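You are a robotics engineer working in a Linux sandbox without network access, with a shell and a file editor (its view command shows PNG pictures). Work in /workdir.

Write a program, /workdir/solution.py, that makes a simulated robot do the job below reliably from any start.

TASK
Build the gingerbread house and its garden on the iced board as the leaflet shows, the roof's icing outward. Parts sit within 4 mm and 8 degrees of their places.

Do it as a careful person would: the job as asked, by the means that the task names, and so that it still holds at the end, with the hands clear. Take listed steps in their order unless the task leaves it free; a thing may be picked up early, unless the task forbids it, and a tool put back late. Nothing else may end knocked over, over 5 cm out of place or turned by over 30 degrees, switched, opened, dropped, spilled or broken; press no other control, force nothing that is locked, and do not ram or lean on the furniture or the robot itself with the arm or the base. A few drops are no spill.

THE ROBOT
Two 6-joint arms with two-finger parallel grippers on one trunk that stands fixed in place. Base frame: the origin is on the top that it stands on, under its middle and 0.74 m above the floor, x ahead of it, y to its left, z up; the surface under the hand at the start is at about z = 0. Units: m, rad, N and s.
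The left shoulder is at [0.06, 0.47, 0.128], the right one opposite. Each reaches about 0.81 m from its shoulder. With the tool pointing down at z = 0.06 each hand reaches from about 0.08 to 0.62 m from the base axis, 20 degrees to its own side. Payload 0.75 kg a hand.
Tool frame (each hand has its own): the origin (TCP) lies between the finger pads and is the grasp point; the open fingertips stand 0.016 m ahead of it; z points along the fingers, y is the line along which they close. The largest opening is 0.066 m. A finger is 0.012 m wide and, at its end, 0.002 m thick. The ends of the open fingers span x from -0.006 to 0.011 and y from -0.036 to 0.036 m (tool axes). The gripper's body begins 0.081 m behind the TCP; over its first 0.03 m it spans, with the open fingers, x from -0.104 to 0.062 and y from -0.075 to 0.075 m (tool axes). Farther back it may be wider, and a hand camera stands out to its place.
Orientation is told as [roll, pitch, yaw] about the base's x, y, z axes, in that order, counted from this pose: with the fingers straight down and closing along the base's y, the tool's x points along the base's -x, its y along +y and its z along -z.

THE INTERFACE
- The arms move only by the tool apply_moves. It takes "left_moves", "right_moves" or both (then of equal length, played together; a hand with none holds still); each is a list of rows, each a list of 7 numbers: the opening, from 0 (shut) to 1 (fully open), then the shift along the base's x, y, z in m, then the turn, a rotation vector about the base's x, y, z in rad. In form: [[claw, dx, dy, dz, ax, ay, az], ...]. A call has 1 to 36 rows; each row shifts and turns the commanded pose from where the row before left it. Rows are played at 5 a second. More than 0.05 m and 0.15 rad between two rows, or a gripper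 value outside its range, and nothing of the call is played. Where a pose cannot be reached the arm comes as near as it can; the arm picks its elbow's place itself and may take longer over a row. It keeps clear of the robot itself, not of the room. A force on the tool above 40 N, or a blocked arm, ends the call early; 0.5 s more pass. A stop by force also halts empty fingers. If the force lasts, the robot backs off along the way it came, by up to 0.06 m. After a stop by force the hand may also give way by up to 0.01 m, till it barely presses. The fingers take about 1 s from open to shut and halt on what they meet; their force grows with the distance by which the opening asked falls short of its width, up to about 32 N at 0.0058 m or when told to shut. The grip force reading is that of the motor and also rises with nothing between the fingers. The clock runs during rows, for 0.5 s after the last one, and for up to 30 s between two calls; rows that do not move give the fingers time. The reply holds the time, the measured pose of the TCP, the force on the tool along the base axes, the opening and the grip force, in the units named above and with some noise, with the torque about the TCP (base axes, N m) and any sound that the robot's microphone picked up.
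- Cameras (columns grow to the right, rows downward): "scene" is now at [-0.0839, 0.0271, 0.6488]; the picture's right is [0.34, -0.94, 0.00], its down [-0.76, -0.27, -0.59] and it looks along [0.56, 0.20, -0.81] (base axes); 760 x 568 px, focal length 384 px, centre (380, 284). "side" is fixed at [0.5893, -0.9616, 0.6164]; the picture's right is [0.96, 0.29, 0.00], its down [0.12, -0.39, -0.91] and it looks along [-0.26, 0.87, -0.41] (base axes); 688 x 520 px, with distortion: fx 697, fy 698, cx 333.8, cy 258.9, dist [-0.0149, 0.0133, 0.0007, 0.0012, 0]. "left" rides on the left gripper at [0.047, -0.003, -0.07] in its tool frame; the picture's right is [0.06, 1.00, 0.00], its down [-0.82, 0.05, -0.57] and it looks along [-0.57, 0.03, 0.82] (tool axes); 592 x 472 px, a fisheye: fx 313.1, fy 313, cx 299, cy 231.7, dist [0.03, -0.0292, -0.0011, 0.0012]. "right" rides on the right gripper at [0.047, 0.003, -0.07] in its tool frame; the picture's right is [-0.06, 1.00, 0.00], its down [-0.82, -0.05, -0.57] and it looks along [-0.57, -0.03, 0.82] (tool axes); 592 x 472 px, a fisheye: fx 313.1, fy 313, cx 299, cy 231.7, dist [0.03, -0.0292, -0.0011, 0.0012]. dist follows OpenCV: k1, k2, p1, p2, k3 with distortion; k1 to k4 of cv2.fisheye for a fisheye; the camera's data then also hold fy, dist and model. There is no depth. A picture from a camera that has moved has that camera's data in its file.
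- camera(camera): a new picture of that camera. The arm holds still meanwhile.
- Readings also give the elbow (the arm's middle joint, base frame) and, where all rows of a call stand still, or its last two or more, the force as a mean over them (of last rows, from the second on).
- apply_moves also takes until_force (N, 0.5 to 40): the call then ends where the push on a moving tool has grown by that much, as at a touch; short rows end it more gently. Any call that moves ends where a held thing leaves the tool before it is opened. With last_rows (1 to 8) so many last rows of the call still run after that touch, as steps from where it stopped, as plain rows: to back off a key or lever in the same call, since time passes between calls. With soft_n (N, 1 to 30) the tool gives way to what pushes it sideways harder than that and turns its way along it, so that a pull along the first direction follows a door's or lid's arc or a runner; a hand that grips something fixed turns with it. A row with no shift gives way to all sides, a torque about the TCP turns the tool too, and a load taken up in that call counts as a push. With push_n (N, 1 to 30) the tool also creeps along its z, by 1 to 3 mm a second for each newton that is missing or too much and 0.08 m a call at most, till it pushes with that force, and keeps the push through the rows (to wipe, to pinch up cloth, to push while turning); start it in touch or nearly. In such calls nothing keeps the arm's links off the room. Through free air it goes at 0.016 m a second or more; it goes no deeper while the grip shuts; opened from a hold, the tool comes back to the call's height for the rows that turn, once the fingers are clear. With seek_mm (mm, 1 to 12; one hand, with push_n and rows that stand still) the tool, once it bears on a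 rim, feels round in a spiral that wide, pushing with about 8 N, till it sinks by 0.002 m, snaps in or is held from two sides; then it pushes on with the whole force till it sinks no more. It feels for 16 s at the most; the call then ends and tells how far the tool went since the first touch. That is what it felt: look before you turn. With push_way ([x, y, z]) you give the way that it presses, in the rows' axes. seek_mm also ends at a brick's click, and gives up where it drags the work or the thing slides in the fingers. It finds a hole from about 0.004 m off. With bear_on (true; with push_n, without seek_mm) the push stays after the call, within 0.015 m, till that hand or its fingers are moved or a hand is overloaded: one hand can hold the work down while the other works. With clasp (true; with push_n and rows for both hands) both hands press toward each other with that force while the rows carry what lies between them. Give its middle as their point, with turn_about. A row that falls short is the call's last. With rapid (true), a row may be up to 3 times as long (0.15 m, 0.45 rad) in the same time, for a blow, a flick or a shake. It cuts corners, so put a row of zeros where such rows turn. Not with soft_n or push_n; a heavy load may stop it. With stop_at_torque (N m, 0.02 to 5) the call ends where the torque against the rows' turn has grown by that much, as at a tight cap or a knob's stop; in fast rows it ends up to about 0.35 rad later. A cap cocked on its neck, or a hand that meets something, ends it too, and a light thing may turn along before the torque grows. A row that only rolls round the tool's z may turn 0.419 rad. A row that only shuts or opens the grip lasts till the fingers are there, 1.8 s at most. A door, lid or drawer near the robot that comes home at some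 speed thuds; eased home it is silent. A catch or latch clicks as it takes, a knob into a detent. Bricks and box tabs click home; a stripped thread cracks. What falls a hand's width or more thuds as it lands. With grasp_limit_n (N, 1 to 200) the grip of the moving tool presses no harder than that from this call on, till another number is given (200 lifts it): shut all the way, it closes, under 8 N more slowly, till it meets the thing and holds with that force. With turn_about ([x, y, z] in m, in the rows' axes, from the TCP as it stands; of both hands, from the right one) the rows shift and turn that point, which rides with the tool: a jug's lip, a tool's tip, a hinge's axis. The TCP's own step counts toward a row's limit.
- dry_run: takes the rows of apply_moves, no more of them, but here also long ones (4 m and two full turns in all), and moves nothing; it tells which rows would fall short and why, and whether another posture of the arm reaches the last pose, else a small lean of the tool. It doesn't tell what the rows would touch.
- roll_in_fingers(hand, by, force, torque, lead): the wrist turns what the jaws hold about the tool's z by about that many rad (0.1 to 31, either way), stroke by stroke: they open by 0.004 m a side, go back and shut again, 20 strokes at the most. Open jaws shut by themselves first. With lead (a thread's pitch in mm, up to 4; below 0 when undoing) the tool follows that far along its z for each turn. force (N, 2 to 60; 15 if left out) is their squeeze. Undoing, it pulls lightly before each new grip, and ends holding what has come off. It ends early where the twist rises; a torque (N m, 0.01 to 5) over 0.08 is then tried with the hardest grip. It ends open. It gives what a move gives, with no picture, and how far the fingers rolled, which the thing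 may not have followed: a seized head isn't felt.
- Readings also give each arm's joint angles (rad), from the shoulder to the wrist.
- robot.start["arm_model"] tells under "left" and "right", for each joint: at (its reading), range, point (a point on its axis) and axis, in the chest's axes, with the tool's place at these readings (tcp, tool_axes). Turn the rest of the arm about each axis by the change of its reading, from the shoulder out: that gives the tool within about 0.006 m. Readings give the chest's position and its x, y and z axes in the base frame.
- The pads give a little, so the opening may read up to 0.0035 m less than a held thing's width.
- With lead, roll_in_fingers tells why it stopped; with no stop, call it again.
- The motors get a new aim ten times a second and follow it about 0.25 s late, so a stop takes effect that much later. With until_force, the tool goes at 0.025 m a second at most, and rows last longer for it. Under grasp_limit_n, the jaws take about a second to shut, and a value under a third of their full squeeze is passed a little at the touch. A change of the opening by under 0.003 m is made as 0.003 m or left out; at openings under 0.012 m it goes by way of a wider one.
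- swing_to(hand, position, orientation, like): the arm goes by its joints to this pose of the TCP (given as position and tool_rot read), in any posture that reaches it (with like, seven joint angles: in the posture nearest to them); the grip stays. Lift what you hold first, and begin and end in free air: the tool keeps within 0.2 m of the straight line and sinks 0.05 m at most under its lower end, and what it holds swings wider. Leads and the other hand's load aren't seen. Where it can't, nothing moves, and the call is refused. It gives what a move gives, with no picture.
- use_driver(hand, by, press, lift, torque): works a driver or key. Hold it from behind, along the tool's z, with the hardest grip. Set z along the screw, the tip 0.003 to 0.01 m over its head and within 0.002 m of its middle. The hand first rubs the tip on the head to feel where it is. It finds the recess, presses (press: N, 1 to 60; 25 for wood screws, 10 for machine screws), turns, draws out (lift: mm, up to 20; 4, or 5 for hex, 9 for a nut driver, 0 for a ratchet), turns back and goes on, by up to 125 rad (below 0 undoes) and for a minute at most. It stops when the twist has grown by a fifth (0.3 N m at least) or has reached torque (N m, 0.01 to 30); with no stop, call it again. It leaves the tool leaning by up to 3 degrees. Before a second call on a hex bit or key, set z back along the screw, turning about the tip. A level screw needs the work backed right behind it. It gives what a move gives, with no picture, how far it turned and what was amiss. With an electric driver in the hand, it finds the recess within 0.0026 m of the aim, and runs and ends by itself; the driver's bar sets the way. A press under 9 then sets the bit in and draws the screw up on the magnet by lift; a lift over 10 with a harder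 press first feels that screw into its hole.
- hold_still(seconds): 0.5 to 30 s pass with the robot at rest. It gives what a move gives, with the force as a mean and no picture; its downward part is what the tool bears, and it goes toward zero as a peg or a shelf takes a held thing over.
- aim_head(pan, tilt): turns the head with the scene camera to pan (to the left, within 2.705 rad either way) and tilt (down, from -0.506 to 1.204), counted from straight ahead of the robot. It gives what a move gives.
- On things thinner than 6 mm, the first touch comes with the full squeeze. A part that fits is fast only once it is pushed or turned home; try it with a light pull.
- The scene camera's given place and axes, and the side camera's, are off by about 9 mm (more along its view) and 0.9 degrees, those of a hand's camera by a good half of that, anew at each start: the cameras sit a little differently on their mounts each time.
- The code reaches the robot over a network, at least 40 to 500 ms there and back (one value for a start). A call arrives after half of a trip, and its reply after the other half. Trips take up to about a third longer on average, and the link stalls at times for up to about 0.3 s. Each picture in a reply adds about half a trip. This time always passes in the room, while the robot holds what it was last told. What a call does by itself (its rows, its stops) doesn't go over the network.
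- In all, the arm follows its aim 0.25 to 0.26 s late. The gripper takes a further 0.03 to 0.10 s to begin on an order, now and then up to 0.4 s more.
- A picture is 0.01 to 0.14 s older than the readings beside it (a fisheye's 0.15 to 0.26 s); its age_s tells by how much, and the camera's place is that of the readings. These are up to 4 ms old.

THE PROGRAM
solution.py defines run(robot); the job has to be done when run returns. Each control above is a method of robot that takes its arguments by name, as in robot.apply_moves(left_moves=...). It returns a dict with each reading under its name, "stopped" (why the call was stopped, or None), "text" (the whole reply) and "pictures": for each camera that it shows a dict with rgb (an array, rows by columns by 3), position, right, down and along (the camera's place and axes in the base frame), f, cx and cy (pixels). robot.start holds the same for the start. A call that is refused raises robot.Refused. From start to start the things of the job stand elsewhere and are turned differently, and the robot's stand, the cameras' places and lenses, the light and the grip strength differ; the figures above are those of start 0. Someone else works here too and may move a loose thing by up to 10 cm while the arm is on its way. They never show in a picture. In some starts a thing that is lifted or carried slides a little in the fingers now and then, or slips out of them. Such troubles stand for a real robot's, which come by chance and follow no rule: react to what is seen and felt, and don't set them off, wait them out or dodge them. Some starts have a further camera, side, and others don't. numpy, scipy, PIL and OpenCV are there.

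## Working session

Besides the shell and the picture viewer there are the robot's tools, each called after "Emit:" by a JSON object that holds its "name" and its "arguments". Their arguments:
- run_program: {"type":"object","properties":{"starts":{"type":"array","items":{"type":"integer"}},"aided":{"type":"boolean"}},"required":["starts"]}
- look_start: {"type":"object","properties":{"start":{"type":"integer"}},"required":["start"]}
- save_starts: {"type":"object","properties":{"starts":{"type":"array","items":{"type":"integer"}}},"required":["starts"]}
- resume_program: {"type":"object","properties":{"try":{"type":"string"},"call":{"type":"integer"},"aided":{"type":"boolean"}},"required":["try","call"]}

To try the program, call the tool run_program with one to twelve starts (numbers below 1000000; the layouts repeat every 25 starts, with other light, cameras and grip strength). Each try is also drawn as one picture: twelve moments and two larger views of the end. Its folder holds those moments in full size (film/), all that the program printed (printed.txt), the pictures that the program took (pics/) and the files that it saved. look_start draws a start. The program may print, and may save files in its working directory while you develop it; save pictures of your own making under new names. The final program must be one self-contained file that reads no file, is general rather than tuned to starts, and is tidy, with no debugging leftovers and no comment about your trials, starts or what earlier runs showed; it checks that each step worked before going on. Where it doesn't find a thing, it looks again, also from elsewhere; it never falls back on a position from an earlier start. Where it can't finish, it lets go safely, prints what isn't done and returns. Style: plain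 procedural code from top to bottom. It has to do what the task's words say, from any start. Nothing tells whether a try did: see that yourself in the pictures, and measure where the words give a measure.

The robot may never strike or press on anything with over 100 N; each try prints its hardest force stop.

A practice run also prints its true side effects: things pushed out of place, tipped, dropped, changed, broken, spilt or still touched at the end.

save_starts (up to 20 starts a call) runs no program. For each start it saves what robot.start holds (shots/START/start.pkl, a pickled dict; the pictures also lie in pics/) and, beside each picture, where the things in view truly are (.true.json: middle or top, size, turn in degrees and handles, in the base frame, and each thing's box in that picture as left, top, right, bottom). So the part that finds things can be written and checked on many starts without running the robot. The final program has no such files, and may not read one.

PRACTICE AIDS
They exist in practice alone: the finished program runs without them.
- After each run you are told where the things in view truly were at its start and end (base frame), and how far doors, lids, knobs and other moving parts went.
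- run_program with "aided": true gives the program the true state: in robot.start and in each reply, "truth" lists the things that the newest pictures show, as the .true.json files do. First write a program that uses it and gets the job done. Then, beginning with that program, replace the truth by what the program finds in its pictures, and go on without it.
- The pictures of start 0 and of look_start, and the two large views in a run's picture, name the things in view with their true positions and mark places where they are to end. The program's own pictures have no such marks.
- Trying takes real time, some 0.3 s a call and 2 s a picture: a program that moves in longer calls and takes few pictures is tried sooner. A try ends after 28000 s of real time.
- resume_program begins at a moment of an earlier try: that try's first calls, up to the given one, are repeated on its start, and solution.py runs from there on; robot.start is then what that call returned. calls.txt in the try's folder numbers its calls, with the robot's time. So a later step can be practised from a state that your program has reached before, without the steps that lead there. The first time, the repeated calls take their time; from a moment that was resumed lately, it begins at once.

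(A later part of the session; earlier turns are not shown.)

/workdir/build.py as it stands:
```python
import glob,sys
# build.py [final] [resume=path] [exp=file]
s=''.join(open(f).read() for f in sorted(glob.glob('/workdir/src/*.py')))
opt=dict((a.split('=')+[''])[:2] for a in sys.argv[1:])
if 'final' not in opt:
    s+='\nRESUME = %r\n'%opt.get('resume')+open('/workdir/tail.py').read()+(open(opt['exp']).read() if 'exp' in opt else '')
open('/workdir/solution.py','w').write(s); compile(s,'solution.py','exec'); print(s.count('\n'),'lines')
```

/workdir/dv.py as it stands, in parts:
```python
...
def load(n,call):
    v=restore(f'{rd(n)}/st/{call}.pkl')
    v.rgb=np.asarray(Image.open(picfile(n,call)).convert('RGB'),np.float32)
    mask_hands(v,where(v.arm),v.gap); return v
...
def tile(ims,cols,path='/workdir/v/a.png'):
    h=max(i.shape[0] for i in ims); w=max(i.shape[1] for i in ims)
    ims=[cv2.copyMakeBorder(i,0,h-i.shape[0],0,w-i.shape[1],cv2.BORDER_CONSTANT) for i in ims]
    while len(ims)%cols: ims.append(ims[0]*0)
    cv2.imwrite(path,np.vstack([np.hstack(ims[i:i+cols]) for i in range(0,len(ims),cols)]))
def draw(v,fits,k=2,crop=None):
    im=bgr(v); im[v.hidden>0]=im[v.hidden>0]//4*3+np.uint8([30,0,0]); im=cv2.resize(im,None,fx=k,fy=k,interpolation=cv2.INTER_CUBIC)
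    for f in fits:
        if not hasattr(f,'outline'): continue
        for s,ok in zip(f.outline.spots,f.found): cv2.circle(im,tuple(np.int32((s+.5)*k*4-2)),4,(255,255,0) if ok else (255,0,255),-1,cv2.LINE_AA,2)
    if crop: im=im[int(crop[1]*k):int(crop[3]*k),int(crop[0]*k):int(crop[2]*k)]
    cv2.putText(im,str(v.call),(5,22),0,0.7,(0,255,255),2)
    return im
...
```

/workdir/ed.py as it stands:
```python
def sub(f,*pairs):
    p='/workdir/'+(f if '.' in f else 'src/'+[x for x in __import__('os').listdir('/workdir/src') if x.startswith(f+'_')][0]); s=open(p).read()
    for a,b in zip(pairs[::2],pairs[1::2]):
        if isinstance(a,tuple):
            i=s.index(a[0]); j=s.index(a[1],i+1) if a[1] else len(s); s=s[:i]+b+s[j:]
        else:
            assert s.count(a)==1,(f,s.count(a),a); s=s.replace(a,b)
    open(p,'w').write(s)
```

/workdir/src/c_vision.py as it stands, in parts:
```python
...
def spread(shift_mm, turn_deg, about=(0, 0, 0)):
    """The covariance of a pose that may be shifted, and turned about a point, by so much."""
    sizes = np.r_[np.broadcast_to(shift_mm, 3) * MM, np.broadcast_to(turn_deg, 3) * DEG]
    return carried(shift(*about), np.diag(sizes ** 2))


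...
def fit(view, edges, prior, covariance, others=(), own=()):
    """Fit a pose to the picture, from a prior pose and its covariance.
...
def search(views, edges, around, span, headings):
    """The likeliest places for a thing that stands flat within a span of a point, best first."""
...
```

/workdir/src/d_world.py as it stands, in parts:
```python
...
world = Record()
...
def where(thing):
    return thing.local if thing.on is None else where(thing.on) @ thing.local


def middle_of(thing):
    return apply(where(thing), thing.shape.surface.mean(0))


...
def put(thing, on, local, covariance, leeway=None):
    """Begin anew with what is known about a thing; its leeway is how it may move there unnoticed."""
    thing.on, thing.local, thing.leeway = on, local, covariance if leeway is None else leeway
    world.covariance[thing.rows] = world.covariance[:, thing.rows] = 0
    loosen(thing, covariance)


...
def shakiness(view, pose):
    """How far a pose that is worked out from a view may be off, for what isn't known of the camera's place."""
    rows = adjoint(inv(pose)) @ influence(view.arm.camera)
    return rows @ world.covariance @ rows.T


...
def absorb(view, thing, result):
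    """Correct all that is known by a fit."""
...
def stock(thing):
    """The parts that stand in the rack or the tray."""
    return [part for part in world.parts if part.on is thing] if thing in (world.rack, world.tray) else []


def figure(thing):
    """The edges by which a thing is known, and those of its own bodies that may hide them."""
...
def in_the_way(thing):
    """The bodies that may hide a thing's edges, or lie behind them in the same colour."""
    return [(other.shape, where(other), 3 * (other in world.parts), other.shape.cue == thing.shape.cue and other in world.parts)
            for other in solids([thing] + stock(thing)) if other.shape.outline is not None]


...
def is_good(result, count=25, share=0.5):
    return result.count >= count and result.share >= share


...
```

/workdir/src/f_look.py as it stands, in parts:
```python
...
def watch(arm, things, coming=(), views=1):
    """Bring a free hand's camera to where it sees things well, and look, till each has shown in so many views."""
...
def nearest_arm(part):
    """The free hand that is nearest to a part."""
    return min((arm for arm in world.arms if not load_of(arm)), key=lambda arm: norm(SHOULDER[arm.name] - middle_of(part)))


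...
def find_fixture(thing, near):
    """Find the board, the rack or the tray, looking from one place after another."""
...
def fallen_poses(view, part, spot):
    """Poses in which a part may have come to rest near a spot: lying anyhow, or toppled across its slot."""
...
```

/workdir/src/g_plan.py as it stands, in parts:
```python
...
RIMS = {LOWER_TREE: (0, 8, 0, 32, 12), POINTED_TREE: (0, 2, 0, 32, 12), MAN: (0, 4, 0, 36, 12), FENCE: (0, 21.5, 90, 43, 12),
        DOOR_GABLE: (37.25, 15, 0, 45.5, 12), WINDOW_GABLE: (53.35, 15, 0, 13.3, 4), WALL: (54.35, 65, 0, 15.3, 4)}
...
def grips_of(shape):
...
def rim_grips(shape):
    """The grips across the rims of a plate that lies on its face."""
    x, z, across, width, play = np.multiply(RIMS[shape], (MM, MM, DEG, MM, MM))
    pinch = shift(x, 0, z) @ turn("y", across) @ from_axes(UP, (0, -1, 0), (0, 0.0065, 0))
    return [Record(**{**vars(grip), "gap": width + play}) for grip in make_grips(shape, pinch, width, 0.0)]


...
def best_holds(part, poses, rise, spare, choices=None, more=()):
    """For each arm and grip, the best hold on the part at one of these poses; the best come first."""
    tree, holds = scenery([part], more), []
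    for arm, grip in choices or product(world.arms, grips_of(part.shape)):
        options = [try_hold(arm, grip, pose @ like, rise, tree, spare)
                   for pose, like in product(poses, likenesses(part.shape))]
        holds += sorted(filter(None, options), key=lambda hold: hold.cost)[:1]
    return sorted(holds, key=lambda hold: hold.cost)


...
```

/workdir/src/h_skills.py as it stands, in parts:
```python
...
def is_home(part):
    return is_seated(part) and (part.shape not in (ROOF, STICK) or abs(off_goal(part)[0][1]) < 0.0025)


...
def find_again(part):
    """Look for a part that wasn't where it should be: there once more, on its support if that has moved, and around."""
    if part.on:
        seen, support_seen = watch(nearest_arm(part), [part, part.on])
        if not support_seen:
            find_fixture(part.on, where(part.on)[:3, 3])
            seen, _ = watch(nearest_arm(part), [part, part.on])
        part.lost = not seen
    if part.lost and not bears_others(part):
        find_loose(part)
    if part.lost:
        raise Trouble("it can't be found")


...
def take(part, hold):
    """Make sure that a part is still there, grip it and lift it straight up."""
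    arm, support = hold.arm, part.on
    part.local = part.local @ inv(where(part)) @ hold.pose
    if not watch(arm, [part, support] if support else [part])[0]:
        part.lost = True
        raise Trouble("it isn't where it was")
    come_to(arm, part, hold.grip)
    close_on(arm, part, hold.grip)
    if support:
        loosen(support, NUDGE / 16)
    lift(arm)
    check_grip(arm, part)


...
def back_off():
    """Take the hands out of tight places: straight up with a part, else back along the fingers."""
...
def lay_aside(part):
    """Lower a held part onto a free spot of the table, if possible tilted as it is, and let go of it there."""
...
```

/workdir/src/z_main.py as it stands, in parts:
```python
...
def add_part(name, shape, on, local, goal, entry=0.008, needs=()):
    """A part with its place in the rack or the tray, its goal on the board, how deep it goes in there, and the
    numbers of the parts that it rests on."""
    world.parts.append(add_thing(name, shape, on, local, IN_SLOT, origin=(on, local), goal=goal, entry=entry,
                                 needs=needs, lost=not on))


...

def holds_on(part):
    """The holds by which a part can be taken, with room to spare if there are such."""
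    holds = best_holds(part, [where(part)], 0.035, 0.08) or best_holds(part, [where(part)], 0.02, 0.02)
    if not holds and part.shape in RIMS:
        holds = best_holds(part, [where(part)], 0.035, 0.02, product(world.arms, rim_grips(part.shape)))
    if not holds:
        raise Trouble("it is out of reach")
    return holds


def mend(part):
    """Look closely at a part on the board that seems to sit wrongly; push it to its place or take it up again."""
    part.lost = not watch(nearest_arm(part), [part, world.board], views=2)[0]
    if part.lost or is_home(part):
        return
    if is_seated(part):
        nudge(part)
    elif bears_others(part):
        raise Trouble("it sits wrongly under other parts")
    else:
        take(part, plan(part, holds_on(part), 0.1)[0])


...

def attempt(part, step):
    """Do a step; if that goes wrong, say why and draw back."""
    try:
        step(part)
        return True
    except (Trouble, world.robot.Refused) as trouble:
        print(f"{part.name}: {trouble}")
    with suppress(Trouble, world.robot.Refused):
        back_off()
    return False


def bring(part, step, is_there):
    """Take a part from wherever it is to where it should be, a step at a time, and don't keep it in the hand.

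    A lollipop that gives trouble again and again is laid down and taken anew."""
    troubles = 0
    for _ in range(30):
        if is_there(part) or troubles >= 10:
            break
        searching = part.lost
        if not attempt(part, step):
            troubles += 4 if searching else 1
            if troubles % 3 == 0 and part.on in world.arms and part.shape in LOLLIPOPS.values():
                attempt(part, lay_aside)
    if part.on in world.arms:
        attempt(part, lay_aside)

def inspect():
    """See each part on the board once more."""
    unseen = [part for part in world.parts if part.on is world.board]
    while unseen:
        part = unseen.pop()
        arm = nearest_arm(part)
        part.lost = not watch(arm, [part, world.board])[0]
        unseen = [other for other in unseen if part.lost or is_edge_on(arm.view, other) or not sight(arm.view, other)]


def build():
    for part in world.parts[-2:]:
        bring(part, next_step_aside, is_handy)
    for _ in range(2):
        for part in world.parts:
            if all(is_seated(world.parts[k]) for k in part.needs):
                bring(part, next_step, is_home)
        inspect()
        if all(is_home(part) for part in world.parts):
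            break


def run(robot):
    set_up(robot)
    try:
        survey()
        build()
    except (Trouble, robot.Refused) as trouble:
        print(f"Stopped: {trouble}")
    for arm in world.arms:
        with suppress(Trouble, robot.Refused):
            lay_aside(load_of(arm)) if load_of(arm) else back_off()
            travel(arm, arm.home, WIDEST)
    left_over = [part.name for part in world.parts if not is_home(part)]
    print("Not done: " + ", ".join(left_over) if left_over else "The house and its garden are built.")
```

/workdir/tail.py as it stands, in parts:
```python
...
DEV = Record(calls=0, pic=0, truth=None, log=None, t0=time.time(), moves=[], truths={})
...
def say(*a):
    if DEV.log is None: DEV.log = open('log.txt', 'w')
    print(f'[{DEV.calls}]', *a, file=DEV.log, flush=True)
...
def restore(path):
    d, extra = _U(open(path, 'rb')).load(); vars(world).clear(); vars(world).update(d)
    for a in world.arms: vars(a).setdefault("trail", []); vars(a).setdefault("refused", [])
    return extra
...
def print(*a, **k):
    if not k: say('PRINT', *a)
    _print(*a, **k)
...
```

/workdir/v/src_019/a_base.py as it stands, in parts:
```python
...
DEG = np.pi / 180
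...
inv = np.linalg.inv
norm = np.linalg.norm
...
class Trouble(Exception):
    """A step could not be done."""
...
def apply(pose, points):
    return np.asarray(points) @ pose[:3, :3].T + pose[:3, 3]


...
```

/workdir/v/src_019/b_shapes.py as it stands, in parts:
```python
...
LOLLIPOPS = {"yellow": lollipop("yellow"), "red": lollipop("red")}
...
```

View /workdir/runs/027_start244/film.png

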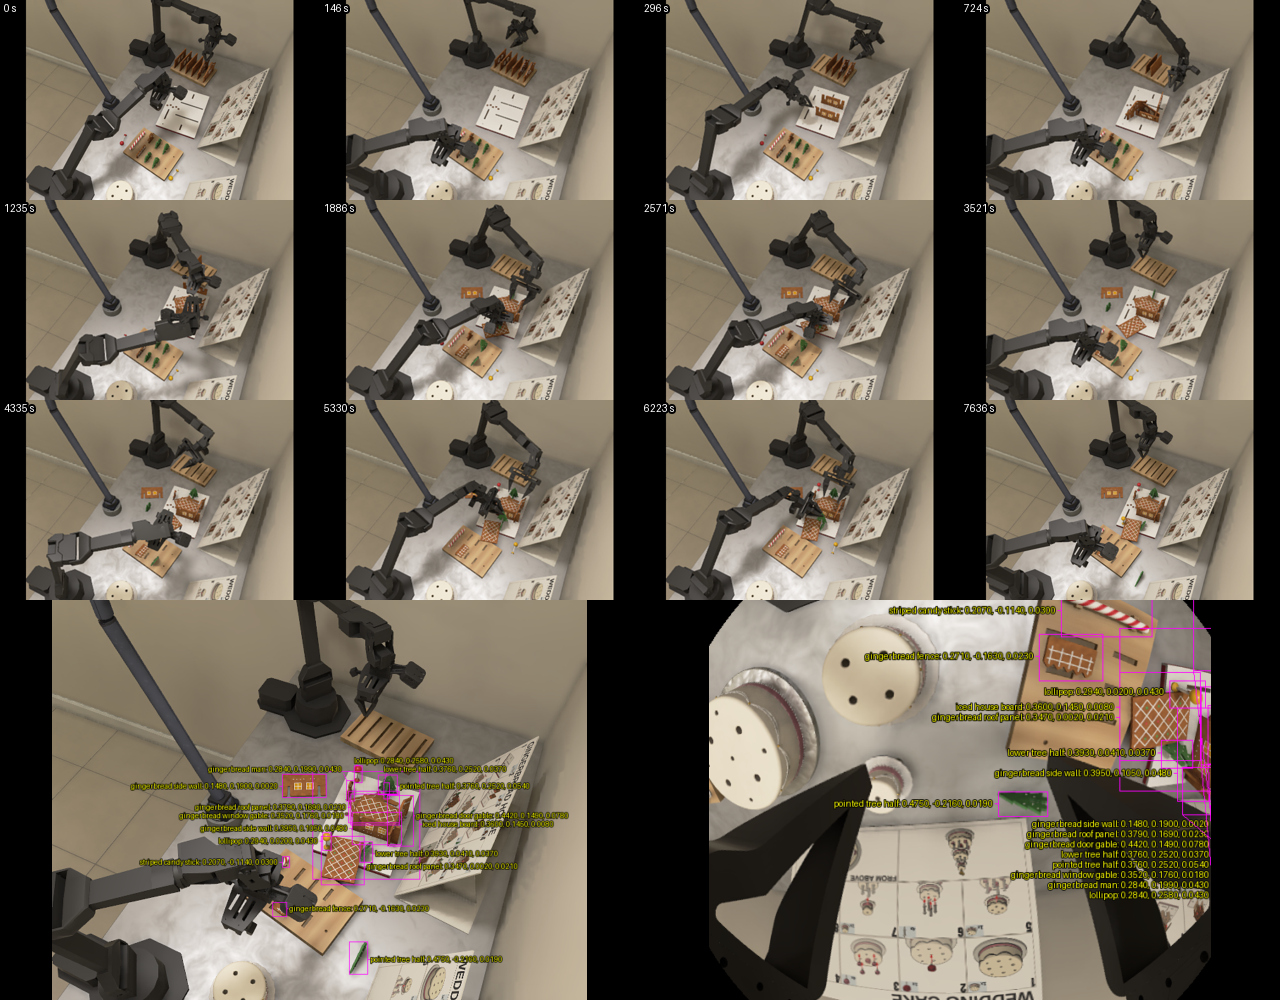

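```bash
cd /workdir && grep -E 'DROP|FALLEN|CK|PRINT|RESULT|REPLY|INSERT' runs/027_start244/log.txt | cut -c1-190 | head -70
```

```text
[42] === CK 42 surveyed t 132
[42] DROPS {1: 0.05, 3: 0.075, 8: 0.075, 14: 0.05}
[42] === CK 42 take side wall left grip [  0.3   0.   68.7   0.  180.    0. ] cost 0.5 t 142
[52] === CK 52 set_down side wall left q [-0.7  0.4  1.5  0.   1.2 -0.7] t 167
[72] INSERT side wall True [ 0.6  1.7  0.3 -0.1  0.3  0.4]
[76] RESULT side wall  [-0.2  0.5  0. ] 0.2 true (array([-1. ,  0.4,  0. ]), 0)
[76] === CK 76 take side wall left grip [  0.3   0.   68.7 180.    0.    0. ] cost 0.3 t 221
[87] DROP side wall 0.05
[87] PRINT side wall: it slipped out of the fingers
[87] === CK 87 find_again side wall on rack t 245
[89] === CK 89 take side wall left grip [  0.3   0.   68.7 180.    0.    0. ] cost 0.3 t 254
[98] === CK 98 set_down side wall left q [-0.8  0.6  1.2  0.   1.4 -0.9] t 272
[120] INSERT side wall True [ 0.8  0.5 -0.5  0.2 -0.7  0.4]
[124] RESULT side wall  [-0.   0.3 -0.3] 0.7 true (array([ 0. , -0.3,  0. ]), 0)
[124] === CK 124 take door gable left grip [  1.1   0.  110.3 180.    0.    0. ] cost 0.3 t 338
[134] === CK 134 set_down door gable left q [-0.8  0.3  1.4  0.   1.4  0.7] t 358
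[155] INSERT door gable True [-2.  -0.9 -0.3 -0.2  0.3  0. ]
[163] RESULT door gable  [-0.9  0.3  0.1] 0.3 true (array([-0.3,  0. ,  0.5]), 0)
[163] === CK 163 take window gable left grip [  0.9   0.  110.2   0.  180.    0. ] cost 0.2 t 438
[175] DROP window gable 0.075
[175] PRINT window gable: it slipped out of the fingers
[175] === CK 175 find_again window gable on rack t 463
[209] FALLEN 199 window gable False [ 328.2  444.7   81.     6.    -1.8 -100.9] ([0.362, 0.438, 0.057], 50)
[221] FALLEN 211 window gable True [375.1 432.3  57.7  35.7 -44.7 -93.5] ([0.362, 0.438, 0.057], 50)
[221] === CK 221 take window gable left grip [-51.4   0.   47.6   0.  120.    0. ] cost 4.1 t 594
[231] === CK 231 set_down window gable left q [-0.3  0.4  1.9 -1.3  1.   2.2] t 614
[249] INSERT window gable False [ 2.5  3.9 15.1  0.9 -2.8  0.7]
[265] INSERT window gable False [ 8.4  4.5 23.1  0.6 -7.  -0.2]
[283] INSERT window gable False [ 8.7  5.  22.4  0.6 -9.1  0. ]
[303] INSERT window gable False [ 4.8  6.2 22.2  0.4 -9.9 -0.2]
[321] INSERT window gable True [-0.2  4.9 -3.2  0.8 -0.7  0.5]
[330] RESULT window gable LOST [-0. -0.  0.] 0.0 true (array([-16.7,  -0.4,  22.5]), 33)
[330] === CK 330 find_again window gable on board t 924
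[352] FALLEN 341 window gable False [520.8 159.4   3.6  48.9  96.4  86. ] ([0.433, 0.162, 0.1], 33)
[364] FALLEN 354 window gable False [391.8  90.1  23.6  31.1  66.4 116.7] ([0.373, 0.171, 0.096], 33)
[376] FALLEN 366 window gable False [397.7 144.5  79.6  11.9 -20.9 -96.2] ([0.373, 0.171, 0.096], 33)
[388] FALLEN 378 window gable False [383.1 143.9  81.4  -4.1 -13.  -96.9] ([0.373, 0.171, 0.096], 33)
[394] FALLEN 390 window gable True [ 285.8   56.3   81.2    2.3    2.  -101.8] ([0.373, 0.171, 0.096], 33)
[394] === CK 394 take window gable left grip [  0.9   0.  110.2 180.    0.    0. ] cost 0.2 t 1101
[404] === CK 404 set_down window gable left q [-0.7  0.5  1.1 -0.   1.5 -2.3] t 1124
[422] INSERT window gable False [ 3.7  1.1 16.   0.7 -1.7 -0. ]
[439] INSERT window gable True [ 0.8  0.4  0.1  0.3 -0.1 -0.2]
[447] RESULT window gable  [ 0.4 -0.4 -0.4] 0.6 true (array([-40. , -73.8,  15.5]), 47)
[447] === CK 447 take roof panel left grip [  0.8   0.   72.    0.  180.    0. ] cost 0.3 t 1223
[458] === CK 458 set_down roof panel left q [-0.8  0.5  1.1  0.2  1.8  2.3] t 1249
[488] RESULT roof panel LOST [0. 0. 0.] 0.0 true (array([  7. , -14.2, -91.6]), 90)
[488] === CK 488 find_again roof panel on board t 1335
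[501] FALLEN 497 roof panel True [ 336.2  100.    51.    -1.7   -0.2 -179.1] ([0.376, 0.17, 0.023], 90)
[501] === CK 501 take roof panel left grip [   9.6    0.    74.8   -0.  -165.    -0. ] cost 1.1 t 1373
[511] === CK 511 set_down roof panel left q [-0.9  0.3  1.4  0.4  1.5  2.2] t 1394
[516] PRINT roof panel: its icing faces inward
[516] === CK 516 hand_over roof panel grip [  36.9    0.    77.3   -0.  -105.    -0. ] t 1415
[539] === CK 539 hand_over roof panel grip [  0.8   0.   72.  180.    0.    0. ] t 1542
[559] === CK 559 set_down roof panel left q [-0.8  0.5  1.1  0.2  1.8 -0.8] t 1626
[568] PRINT roof panel: its icing faces inward
[568] === CK 568 set_down roof panel left q [-0.8  0.6  1.   0.2  1.9  2.3] t 1692
[575] PRINT roof panel: its icing faces inward
[575] === CK 575 set_down roof panel left q [-0.8  0.5  1.2  0.3  1.7 -0.9] t 1739
[584] PRINT roof panel: its icing faces inward
[584] === CK 584 set_down roof panel left q [-0.8  0.6  1.   0.2  1.9  2.3] t 1793
[592] PRINT roof panel: its icing faces inward
[592] === CK 592 set_down roof panel left q [-0.8  0.5  1.2  0.2  1.7 -0.8] t 1846
[599] PRINT roof panel: its icing faces inward
[599] === CK 599 set_down roof panel left q [-0.8  0.5  1.1  0.2  1.8  2.3] t 1899
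[607] PRINT roof panel: its icing faces inward
[607] === CK 607 set_down roof panel left q [-0.8  0.5  1.2  0.2  1.7 -0.8] t 1949
[614] PRINT roof panel: its icing faces inward
[614] === CK 614 set_down roof panel left q [-0.8  0.6  1.   0.2  1.9  2.3] t 1992
[622] PRINT roof panel: its icing faces inward
[622] === CK 622 set_down roof panel left q [-0.8  0.5  1.1  0.3  1.7 -0.8] t 2041
```

View /workdir/v/a.png

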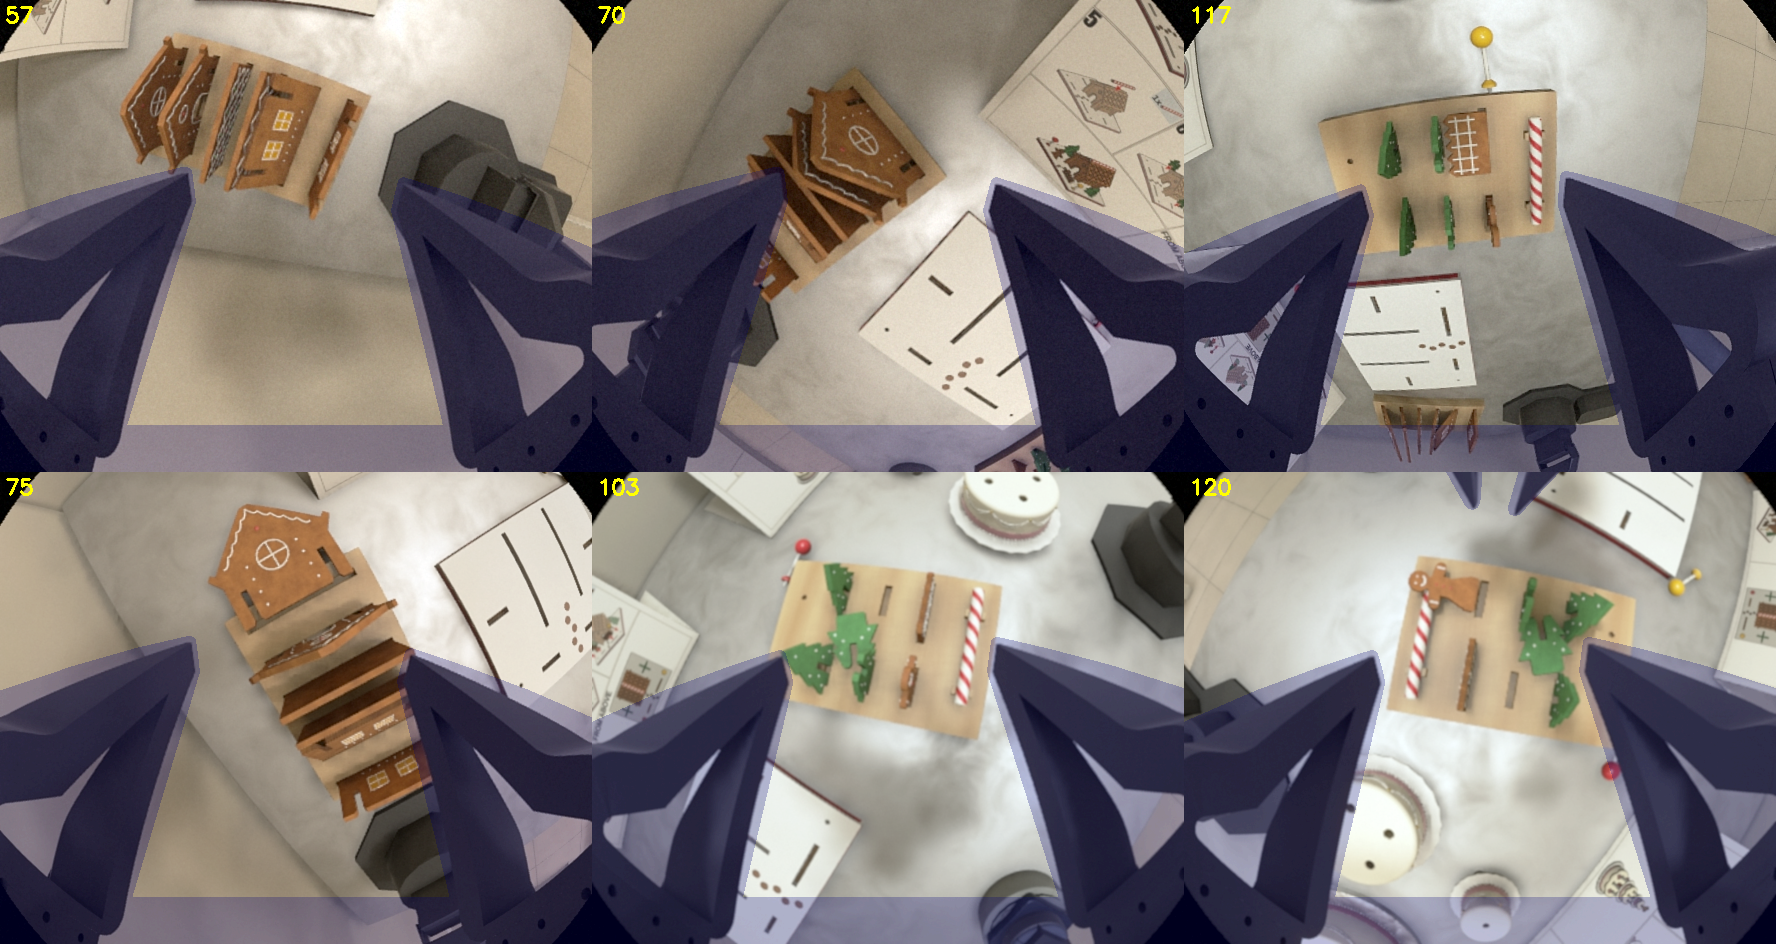

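```bash
cd /workdir && grep -c "get around" runs/023_*/log.txt | tr '\n' ' '; echo; for r in 346 649 1205; do grep -B9 "get around" runs/027_start$r/log.txt | cut -c1-150 | head -42; echo; done
```

```text
runs/023_start1205/log.txt:1 runs/023_start1306/log.txt:0 runs/023_start138/log.txt:1 runs/023_start1407/log.txt:1 runs/023_start1510/log.txt:1 runs/023_start1614/log.txt:0 runs/023_start1718/log.txt:0 runs/023_start244/log.txt:0 runs/023_start346/log.txt:0 runs/023_start447/log.txt:1 runs/023_start548/log.txt:1 runs/023_start649/log.txt:1 
[490]   sight 490l tray ok 216/0.82s1 [ 0.6 -1.   0.2 -0.1 -0.  -0. ] 
[490]   sight 490l fence ok 50/0.71s2 [ 0.  -0.   0.2 -0.1 -0.  -0. ] eye-2,0,15
[491]    glide l err [-0.2 -0.7 -0.3  0.1 -0.2 -0.1] F [-6.6, 12.6, 0.5]
[492]    glide l err [-0.9 -2.6 -1.1 -0.1  0.1  0. ] F [-6.2, 13.6, 0.7]
[493]    glide l err [1.4 0.5 0.9 0.4 0.2 0.6] F [-7.3, 14.9, 0.2]
[494]    glide l err [ 3.1 -0.9 -7.7  0.1  0.2  0.1] F [7.8, -16.1, -2.2]
[495]   sight 495l tray ok 165/0.82s1 [-0.1 -0.3  0.1  0.  -0.   0. ] 
[495]   sight 495l fence ok 60/0.86s3 [-0.2 -0.3  0.3 -0.2 -0.  -0.1] eye0,0,12
[496]    glide l err [ 1.8  1.2  1.1  0.1  0.5 -0.1] F [7.3, -16.4, -2.2]
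[496] PRINT fence: the fingers didn't get around it
--
[906] travel left [262.4 -76.9  64.2] err [-0.9  0.1 -0.9  0.1 -0.3  0.3] cpu 0.1
[907]   sight 907l candy stick ok 81/0.80s5 [-1.2  2.3  0.4  0.2  0.1  1. ] eye-10,0,2
[908]    glide l err [ 0.7  2.3 -3.7 -0.3 -0.1 -0.1] F [1.4, -6.1, 3.3]
[909]    glide l err [-1.1  0.6 -0.9 -0.2 -0.3 -0.4] F [-3.9, 12.9, 0.7]
[910]    glide l err [ 0.1  0.8 -3.8 -0.3 -0.1  0.1] F [-5.2, 13.0, 8.4]
[911]    glide l err [-1.9  2.4 -3.2 -0.5 -0.2  0.2] F [-6.4, 16.7, 8.0]
[912]    glide l err [-1.1  2.4 -3.3 -0.3 -0.8 -0.6] F [4.1, -13.6, 0.6]
[913]   sight 913l candy stick ok 84/0.87s5 [-1.2  0.4 -0.4  0.   0.3  0.6] eye-8,0,2
[914]    glide l err [ 4.6 -5.2 10.3  1.   1.5  0.2] F [-0.7, -0.5, -5.8]
[914] PRINT candy stick: the fingers didn't get around it
--
[918] travel left [261.7 -77.3  64.3] err [0.3 0.4 0.2 0.1 0.3 0.1] cpu 0.1
[919]   sight 919l candy stick ok 85/0.84s3 [-0.5  1.4 -0.1  0.1  0.1  0.5] eye-10,0,2
[920]    glide l err [-1.1  1.2 -4.6 -0.2 -0.3  0.3] F [5.3, -16.8, 0.0]
[921]    glide l err [ 0.   0.6 -0.3 -0.3 -0.2 -0. ] F [0.0, -2.7, 4.4]
[922]    glide l err [-2.1  1.1 -3.7 -0.3 -0.2  0.3] F [-6.3, 16.8, 4.0]
[923]    glide l err [-2.4  1.4 -3.5 -0.4 -0.3  0.1] F [1.6, -10.1, 12.5]
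[924]    glide l err [-2.3  1.4 -3.4 -0.3 -0.5 -0.1] F [1.6, -10.8, 14.7]
[925]   sight 925l candy stick ok 83/0.86s4 [-1.  -0.1 -0.4  0.   0.2  0.1] eye-8,0,2
[926]    glide l err [ 4.6 -2.5 10.6  0.9  0.5 -0.5] F [3.7, -10.5, -3.2]
[926] PRINT candy stick: the fingers didn't get around it
--
[931]   sight 931l candy stick ok 83/0.81s3 [-0.5  1.1 -0.3  0.1  0.1  0.3] eye-10,0,1
[932]    glide l err [-0.7 -2.1  2.1  0.1  0.2  0.1] F [1.7, -6.6, 3.1]
[933]    glide l err [-1.1  0.8 -4.1  0.1 -0.1 -0.3] F [0.8, -2.7, -6.1]
[934]    glide l err [ 0.4  0.5 -0.3  0.1 -0.  -0.3] F [0.7, -3.0, 3.8]
[935]    glide l err [-1.1  0.2 -3.5 -0.4 -0.2  0.3] F [-3.8, 10.4, 6.0]
[936]    glide l err [-2.   1.  -3.2 -0.3 -0.1  0.5] F [-5.8, 17.1, 5.8]
[937]    glide l err [-2.2  1.2 -3.  -0.2 -0.4  0.2] F [-1.2, -0.3, 10.7]
[938]   sight 938l candy stick ok 86/0.90s3 [-0.7 -0.  -0.4  0.   0.1  0.5] eye-8,0,2
[939]    glide l err [ 4.  -1.2  8.1  0.8  0.5 -0.5] F [0.1, -0.6, -5.9]

[476]    glide l err [-3.1  0.9  3.  -0.6 -0.7 -0.1] F [-4.3, 8.7, -0.5]
[477]    glide l err [ 1.5  0.5 -1.9  0.2  0.2  0.1] F [1.7, -1.7, -3.6]
[478]    glide l err [ 0.5 -0.4  0.1  0.   0.1  0.1] F [-3.4, 5.7, 1.0]
[479]    glide l err [ 1.8 -3.2 -3.2  0.5  0.4 -0. ] F [0.6, -1.2, 3.3]
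[480]    glide l err [ 1.4 -0.9 -1.3  0.2  0.2 -0. ] F [0.3, 0.5, 2.8]
[481]    glide l err [-3.1  3.8  4.1 -0.6 -0.6 -0.3] F [0.9, -2.4, 2.4]
[482]   sight 482l tray ok 130/0.70s1 128/0.68s1 128/0.68s1 127/0.68s1 [ 0.5  0.1  0.5  0.  -0.1 -0. ] 
[482]   sight 482l lower tree half ok 49/0.71s2 [-0.4  0.1  0.2 -0.   0.  -0.1] eye1,0,10
[483]    glide l err [ 2.5 -0.7 -3.1  0.2  0.2 -0. ] F [0.5, -1.4, -6.3]
[483] PRINT lower tree half: the fingers didn't get around it
--
[646]    glide l err [-1.6  1.7  1.7 -0.3 -0.3 -0. ] F [-2.7, 7.6, 1.6]
[647]    glide l err [ 1.8 -1.2 -0.3  0.1  0.1 -0. ] F [-4.3, 8.6, -0.5]
[648]    glide l err [ 2.4 -2.7 -1.   0.3  0.4  0.1] F [7.2, -14.3, -0.3]
[649]    glide l err [-1.7  0.8  0.9  0.2 -0.2 -0. ] F [1.1, -1.5, 4.8]
[650]    glide l err [-0.8 -0.2  1.6 -0.4 -0.2 -0.3] F [-5.2, 11.2, -0.3]
[651]    glide l err [ 1.6 -0.9 -6.   0.2  0.3  0.3] F [6.5, -12.6, -1.1]
[652]   sight 652l tray ok 98/0.88s0 [ 0.1 -0.   0.2  0.  -0.  -0. ] 
[652]   sight 652l gingerbread man ok 28/0.76s0 [ 0.  -0.   0.1  0.  -0.  -0. ] eye2,0,13
[653]    glide l err [ 1.1 -0.7  2.5 -0.   0.2 -0.4] F [1.2, -1.1, -6.4]
[653] PRINT gingerbread man: the fingers didn't get around it

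[472]   sight 472l yellow lollipop ok 58/0.83s10 [-0.1  1.3  1.2  0.   4.3  0.1] eye-13,1,15
[475] travel left [485.8 178.5  48.4] err [-1.   1.5 -1.3 -0.   0.1  0.1] cpu 0.1
[476]   sight 476l yellow lollipop ok 50/0.81s2 50/0.81s2 50/0.81s2 50/0.81s2 [ 0.9  0.2 -0.5 -0.3 -0.3  0.1] eye-7,0,15
[477]    glide l err [ 0.6 -1.2  1.5  0.2 -0.1 -0.1] F [4.8, -1.4, 4.2]
[478]    glide l err [-0.2  0.6 -4.  -0.5 -0.1 -0.7] F [10.5, -1.1, 12.2]
[479]    glide l err [-0.2  0.5 -4.  -0.6  0.  -0.8] F [4.0, -0.3, 13.9]
[480]    glide l err [-0.5  0.8 -3.6 -0.1  0.4 -0.3] F [-16.9, 10.0, 13.9]
[481]   sight 481l yellow lollipop ok 42/0.72s1 42/0.72s1 42/0.72s1 42/0.72s1 [ 0.6 -0.1 -0.3 -0.  -0.1 -0. ] eye-5,0,13
[482]    glide l err [-2.9  4.   2.8  0.3  0.4  2.5] F [0.1, -0.5, -6.8]
[482] PRINT yellow lollipop: the fingers didn't get around it
```

```bash
cd /workdir && grep -l "left the tool" runs/*/log.txt; grep -c "left the tool" runs/027*/log.txt | tr '\n' ' '; ./lg 023_start1205 255 269 200 | cut -c1-160; cat runs/023_start1205/calls.txt | sed -n '262,272p' | cut -c1-300
```

```text
runs/023_start1205/log.txt
runs/027_start1205/log.txt:0 runs/027_start138/log.txt:0 runs/027_start244/log.txt:0 runs/027_start346/log.txt:0 runs/027_start447/log.txt:0 runs/027_start649/log.txt:0 [255] sight 255l board ok 148/0.99s1 [-0.5 0.5 0 0.1 0.1 0 ] 
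[255] sight 255l roof panel ok 100/0.82s1 100/0.82s1 100/0.82s1 100/0.82s1 [0.2 0.1 0.1 0 0 0 ] eye-5,-4,22
[255] RESULT roof panel [-0.2 1 0.4] 0.4 true 
[255] === CK 255 take candy stick left grip [-3 0 33.2 0 60 0 ] cost 2.3 t 898
[257] travel right [298.7 -298 269.8] err [1.3 2 0.2 -1 0.5 -0.9] cpu 0.1
[258] travel left [173.1 53.4 181.3] err [1.6 0.9 -1.6 0.4 0.2 -0.2] cpu 0.1
[259] sight 259l tray ok 542/0.83s8 [-2.9 3.4 -3.1 0.2 0.5 0.3] 
[259] sight 259l candy stick ok 68/0.57s2 68/0.57s2 68/0.57s2 68/0.57s2 [-0.1 -0.2 0 0.3 0 0 ] eye-17,4,-27
[261] travel left [203.2 -152.6 72.4] err [0 0.8 -1.5 -0.3 0 0 ] cpu 0.0
[262] sight 262l tray ok 271/0.73s4 [-2.1 0.4 -1.2 0 0.3 0.2] 
[262] sight 262l candy stick ok 91/0.76s2 [0.5 0 -0.1 -0.1 0.1 0.1] eye-8,0,-6
[263] glide l err [0.2 -1.1 0.9 -0.1 0 0.2] F [-3.6, 16.7, 0.7]
[264] glide l err [2 -0.2 0.4 0 0.1 0.2] F [-3.6, 17.3, 0.9]
[265] glide l err [-1.6 0.7 -0.3 0.1 -0.1 -0.2] F [-2.6, 19.7, -1.1]
[266] glide l err [-1 -0.5 -1.1 0 0.1 -0.2] F [2.6, -13.4, -3.1]
[267] sight 267l tray ok 143/0.68s2 143/0.68s3 144/0.69s2 143/0.68s2 [-0.6 0.4 0.1 0.1 0.1 0.1] 
[267] sight 267l candy stick ok 84/0.70s0 84/0.70s0 85/0.71s0 85/0.71s0 [0.1 -0.1 0 -0.1 0 0 ] eye-5,0,-4
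[268] closed 0.0106 26.4
[269] REPLY stopped in row 11 (left hand): the held thing left the tool; the commanded pose is now the measured one []
[269] PRINT candy stick: the left arm was stopped: stopped in row 11 (left hand): the held thing left the tool; the commanded pose is now the measured one
[269] === CK 269 set_down candy stick left q [-1.1 0 1.9 0.5 1.2 -1.4] t 930
262 650.4 s camera
263 652.2 s apply_moves
264 653.9 s apply_moves
265 655.3 s apply_moves
266 656.6 s apply_moves
267 656.8 s camera
268 658.8 s apply_moves
269 662.2 s apply_moves
270 668.6 s apply_moves
271 670.5 s apply_moves
272 677.2 s apply_moves
```

```bash
cd /workdir && cat > e5.py <<'EOF'
from ed import sub
sub('d', 'return [part for part in world.parts if part.on is thing] if thing in (world.rack, world.tray) else []',
 'return [part for part in world.parts if part.on is thing and not part.lost and thing is not world.board]')
sub('h', '''        if not support_seen:
            find_fixture(part.on, where(part.on)[:3, 3])
            seen, _ = watch(nearest_arm(part), [part, part.on])
''', '''        if not support_seen:
            with suppress(Trouble):
                find_fixture(part.on, where(part.on)[:3, 3])
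                seen, _ = watch(nearest_arm(part), [part, part.on])
''',
'''    arm, support = hold.arm, part.on
''', '''    arm, support = hold.arm, part.on
    part.tried.append(hold.grip)
''')
sub('g', '''    for arm, grip in choices or product(world.arms, grips_of(part.shape)):
''', '''    for arm, grip in choices or product(world.arms, grips_of(part.shape)):
''')
sub('z', 'needs=needs, lost=not on))', 'needs=needs, lost=not on, tried=[]))',
('def holds_on(part):', 'def mend(part):'), '''def holds_on(part):
    """The holds by which a part can be taken, with room to spare if there are such; untried ones are preferred."""
    holds = best_holds(part, [where(part)], 0.035, 0.08) or best_holds(part, [where(part)], 0.02, 0.02)
    if not holds and part.shape in RIMS:
        holds = best_holds(part, [where(part)], 0.035, 0.02, product(world.arms, rim_grips(part.shape)))
    if not holds:
        part.lost = True
        raise Trouble("it is out of reach")
    for hold in holds:
        hold.cost += 0.3 * part.tried.count(hold.grip) ** 2
    return sorted(holds, key=lambda hold: hold.cost)


''',
('def attempt(part, step):', 'def inspect():'), '''def attempt(part, step):
    """Do a step; if that goes wrong, say why and draw back."""
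    try:
        step(part)
    except (Trouble, world.robot.Refused) as trouble:
        print(f"{part.name}: {trouble}")
        part.troubles += 1
        with suppress(Trouble, world.robot.Refused):
            back_off()


def bring(part, step, is_there):
    """Take a part from wherever it is to where it should be, a step at a time; tells whether it got there.

    A lollipop that gives trouble again and again is laid down and taken anew."""
    for _ in range(25):
        if is_there(part) or part.troubles >= PATIENCE:
            break
        troubles = part.troubles
        attempt(part, step)
        if troubles < part.troubles in (3, 6) and part.on in world.arms and part.shape in LOLLIPOPS.values():
            attempt(part, lay_aside)
    return is_there(part)


''',
('def build():', 'def run(robot):'), '''def build():
    """Clear the lollipops out of the way, set the parts in their order, and go over them once more."""
    for part in world.parts[-2:]:
        bring(part, next_step_aside, is_handy)
        if part.on in world.arms:
            lay_aside(part)
        part.troubles = 0
    for _ in range(2):
        for part in world.parts:
            if not bring(part, next_step, is_home) and not (part.on is world.board and is_near(part)):
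                raise Trouble(f"the {part.name} isn't in its place")
        inspect()
        if all(is_home(part) for part in world.parts):
            break


''', 'lost=not on, tried=[]))', 'lost=not on, tried=[], troubles=0))')
EOF
grep -n "sits wrongly\|can't be found" runs/02[0-3]*/printed.txt | cut -c1-150 | sort | uniq -c | head -20; grep -h "RESULT side wall\|PRINT side\|INSPECT" runs/027_start649/log.txt | cut -c1-150
```

```text
      1 runs/023_start1205/printed.txt:10:candy stick: it can't be found
      1 runs/023_start1205/printed.txt:13:candy stick: it can't be found
      1 runs/023_start1205/printed.txt:14:candy stick: it can't be found
      1 runs/023_start1205/printed.txt:15:candy stick: it can't be found
      1 runs/023_start1205/printed.txt:16:candy stick: it can't be found
      1 runs/023_start1205/printed.txt:17:candy stick: it can't be found
      1 runs/023_start1205/printed.txt:18:candy stick: it can't be found
      1 runs/023_start1205/printed.txt:19:candy stick: it can't be found
      1 runs/023_start1205/printed.txt:20:candy stick: it can't be found
      1 runs/023_start1205/printed.txt:21:candy stick: it can't be found
      1 runs/023_start1205/printed.txt:22:candy stick: it can't be found
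      1 runs/023_start1205/printed.txt:3:candy stick: it can't be found
      1 runs/023_start1205/printed.txt:4:candy stick: it can't be found
      1 runs/023_start1205/printed.txt:5:candy stick: it can't be found
      1 runs/023_start1205/printed.txt:6:candy stick: it can't be found
      1 runs/023_start1205/printed.txt:7:candy stick: it can't be found
      1 runs/023_start1205/printed.txt:8:candy stick: it can't be found
      1 runs/023_start1205/printed.txt:9:candy stick: it can't be found
      1 runs/023_start346/printed.txt:15:lower tree half: it can't be found
      1 runs/023_start346/printed.txt:16:lower tree half: it can't be found
[73] RESULT side wall  [-0.6  1.1  0.1] 0.2 true (array([-0.6,  1. ,  0. ]), 0)
[86] PRINT side wall: it slipped out of the fingers
[194] RESULT side wall  [-3.7  1.7 -2.4] 0.6 true (array([-0.5,  0.1,  0. ]), 0)
[236] RESULT side wall  [-4.3 -2.  -0. ] 2.3 true (array([-0.5,  0.1,  0. ]), 0)
[795] === INSPECT
[813] RESULT side wall  [-0.5  1.   0.1] 0.2 true (array([-0.6, -0. ,  0. ]), 0)
[813] RESULT side wall  [-2.   5.3  0.5] 0.4 true (array([-0.4,  3.1, -1. ]), 0)
[818] PRINT side wall: it sits wrongly under other parts
[822] PRINT side wall: it sits wrongly under other parts
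[829] === INSPECT
[843] RESULT side wall  [-0.4  0.8  0.2] 0.1 true (array([-0.6, -0. ,  0. ]), 0)
[843] RESULT side wall  [-0.6 -0.   0.1] 2.2 true (array([-0.4,  3.1, -1. ]), 0)
```

```bash
cd /workdir && python3 - <<'EOF'
s=open('e5.py').read()
i=s.index("('def attempt(part, step):'"); 
s=s[:i]+'''('def attempt(part, step):', 'def inspect():'), \'\'\'def attempt(part, step):
    """Do a step; if that goes wrong, say why and draw back."""
    searching = part.lost
    try:
        step(part)
        return True
    except (Trouble, world.robot.Refused) as trouble:
        print(f"{part.name}: {trouble}")
        part.troubles += 4 if searching else 1
    with suppress(Trouble, world.robot.Refused):
        back_off()
    if sum(each.troubles for each in world.parts) >= 3 * PATIENCE:
        raise Trouble("too much has gone wrong")
    return False


def bring(part, step, is_there):
    """Take a part from wherever it is to where it should be, a step at a time, and don't keep it in the hand.

    A lollipop that gives trouble again and again is laid down and taken anew."""
    for _ in range(20):
        if is_there(part) or part.troubles >= PATIENCE:
            break
        if not attempt(part, step) and part.troubles % 3 == 0 and part.on in world.arms and part in world.parts[-2:]:
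            attempt(part, lay_aside)
    if part.on in world.arms:
        lay_aside(part)


\'\'\', 'lost=not on, tried=[]))', 'lost=not on, tried=[], troubles=0))',
\'\'\'# ---------------------------------------------------------------- the job

\'\'\', \'\'\'# ---------------------------------------------------------------- the job

PATIENCE = 10                                       # how many troubles a part may give before it is left


\'\'\')
sub('f', ('def spot_fallen(', 'def put_out_of_sight'), \'\'\'def has_room(part, pose):
    """Whether a part could be at a pose without running into the other things."""
    points = apply(pose, part.shape.surface)
    others = [apply(where(other), other.shape.surface) for other in world.parts if other is not part and not other.lost]
    taken = (cKDTree(np.vstack(others)).query(points)[0] < 0.0025) | (points[:, 2] < -0.004)
    for fixture in (world.board, world.rack, world.tray):
        taken |= (abs(apply(inv(where(fixture)), points)) < fixture.shape.surface.max(0) - 0.003).all(1)
    return taken.mean() < 0.2


def spot_fallen(view, part, spot):
    """Search a view for a fallen part, and make sure of it from nearer by."""
    (edges, own), unsure = figure(part), spread(4, 5, part.shape.surface.mean(0))
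    results = [fit(view, edges, pose, unsure + shakiness(view, pose), in_the_way(part), own)
               for pose in fallen_poses(view, part, spot)]
    results = [each for each in results if is_good(each, 30) and has_room(part, each.pose)]
    if results:
        result = max(results, key=lambda each: each.count * each.share ** 2)
        put(part, None, result.pose, unsure, unsure / 6)
        absorb(view, part, result)
        part.lost = not (watch(nearest_arm(part), [part], views=2)[0] and has_room(part, where(part)))


\'\'\')
'''
open('e5.py','w').write(s)
EOF
python3 e5.py && python3 build.py && cat dv.py | head -40
```

```text
2268 lines
# load src + dev tail offline
import glob,pickle,json,sys,os
import numpy as np
RESUME=None
for _f in sorted(glob.glob('/workdir/src/*.py'))+['/workdir/tail.py']: exec(compile(open(_f).read(),_f,'exec'))
DEV.log=sys.stdout
from PIL import Image
def rd(n): return glob.glob(f'/workdir/runs/{n}' if '_' in str(n) else f'/workdir/runs/{int(n):03d}_*')[0]
def calls(n): return sorted(int(os.path.basename(f)[:-4]) for f in glob.glob(rd(n)+'/st/*.pkl'))
def picfile(n,call):
    f=f'{rd(n)}/st/{call}.png'
    return f if os.path.exists(f) else [f for f in sorted(glob.glob(rd(n)+'/pics/*t.png')) if '/000_' not in f][calls(n).index(call)]
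def load(n,call):
    v=restore(f'{rd(n)}/st/{call}.pkl')
    v.rgb=np.asarray(Image.open(picfile(n,call)).convert('RGB'),np.float32)
    mask_hands(v,where(v.arm),v.gap); return v
def bgr(v,g=0.8): return (255*(np.clip(v.rgb[:,:,::-1],0,255)/255.)**g).astype(np.uint8)
def tile(ims,cols,path='/workdir/v/a.png'):
    h=max(i.shape[0] for i in ims); w=max(i.shape[1] for i in ims)
    ims=[cv2.copyMakeBorder(i,0,h-i.shape[0],0,w-i.shape[1],cv2.BORDER_CONSTANT) for i in ims]
    while len(ims)%cols: ims.append(ims[0]*0)
    cv2.imwrite(path,np.vstack([np.hstack(ims[i:i+cols]) for i in range(0,len(ims),cols)]))
def draw(v,fits,k=2,crop=None):
    im=bgr(v); im[v.hidden>0]=im[v.hidden>0]//4*3+np.uint8([30,0,0]); im=cv2.resize(im,None,fx=k,fy=k,interpolation=cv2.INTER_CUBIC)
    for f in fits:
        if not hasattr(f,'outline'): continue
        for s,ok in zip(f.outline.spots,f.found): cv2.circle(im,tuple(np.int32((s+.5)*k*4-2)),4,(255,255,0) if ok else (255,0,255),-1,cv2.LINE_AA,2)
    if crop: im=im[int(crop[1]*k):int(crop[3]*k),int(crop[0]*k):int(crop[2]*k)]
    cv2.putText(im,str(v.call),(5,22),0,0.7,(0,255,255),2)
    return im
class Fake:
    def __init__(s,n): s.start=pickle.load(open(f'/workdir/shots/{n}/start.pkl','rb'))
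    def swing_to(s,**k): pass
    Refused=KeyError

def survey_views(n,last):
    vs=[load(n,c) for c in calls(n) if c<=last]
    restore(f'{rd(n)}/st/{vs[-1].call}.pkl')
    for v in vs: v.arm=world.arms[v.arm.name=='right']; recall(v)
    return vs
```

```bash
cd /workdir && sed -i 's/vars(a).setdefault("refused", \[\])/vars(a).setdefault("refused", [])\n    for p in world.parts: vars(p).setdefault("tried", []); vars(p).setdefault("troubles", 0); vars(p).setdefault("origin", (p.on, p.local))/' tail.py && cat > tfall2.py <<'EOF'
from dv import *
import re,dv
np.set_printoptions(precision=0)
ims=[]
for d in sorted(glob.glob('runs/027_*')):
    n=os.path.basename(d)
    for l in open(d+'/log.txt'):
        m=re.search(r'FALLEN (\d+) ([a-z ]+) (True|False) .*\(\[(.*)\], (\d+)',l)
        if not m or '244' in n and int(m[1])>400: continue
        v=load(n,int(m[1])); c=np.array(m[4].split(','),float)
        part=[p for p in world.parts if p.name==m[2] and p.lost][0]; near=middle_of(part)
        dv.watch=lambda *a,**k:[True]; DEV.fits=[]; DEV.log=open('/dev/null','w'); spot_fallen(v,part,near[:2]); DEV.log=sys.stdout; P=where(part)
        best=max(DEV.fits,key=lambda e:(e.count*e.share**2 if e.count and has_room(part,e.pose) else 0)); ims.append(draw(v,[best],1)[:420,40:560])
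        say(n[4:],m[1],m[2],'tilt',m[5],'LOST' if part.lost else f'e{norm(apply(P,(0,0,part.shape.height/2))-c)*1000:.0f} t{np.arccos(P[2,2])/DEG:.0f}', f'{best.count}/{best.share:.2f}')
tile([cv2.resize(i,None,fx=.72,fy=.72,interpolation=cv2.INTER_AREA) for i in ims],5)
EOF
python3 tfall2.py
```

```text
[0] start1205 109 side wall tilt 35 LOST 99/0.93
[0] start1205 129 side wall tilt 35 e8 t41 92/0.83
[0] start1205 160 lower tree half tilt 32 e6 t29 70/0.82
[0] start138 67 side wall tilt 24 e3 t23 151/0.88
[0] start244 199 window gable tilt 50 e42 t5 127/0.78
[0] start244 211 window gable tilt 50 e14 t50 141/0.72
[0] start244 341 window gable tilt 33 e104 t92 81/0.52
[0] start244 354 window gable tilt 33 e71 t4 63/0.55
[0] start244 366 window gable tilt 33 LOST 65/0.47
[0] start244 378 window gable tilt 33 e29 t16 78/0.50
[0] start244 390 window gable tilt 33 e52 t118 54/0.54
[0] start346 98 side wall tilt 16 e5 t16 126/0.79
[0] start346 795 roof panel tilt 10 e83 t82 69/0.80
[0] start346 897 candy stick tilt 85 e5 t85 75/0.68
[0] start447 94 side wall tilt 34 e6 t37 80/0.82
[0] start447 324 fence tilt 22 e13 t24 86/0.86
[0] start649 96 side wall tilt 63 e4 t66 214/0.91
[0] start649 421 candy stick tilt 160 e5 t90 61/0.52
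[0] start649 678 gingerbread man tilt 87 e2 t77 81/0.82
```

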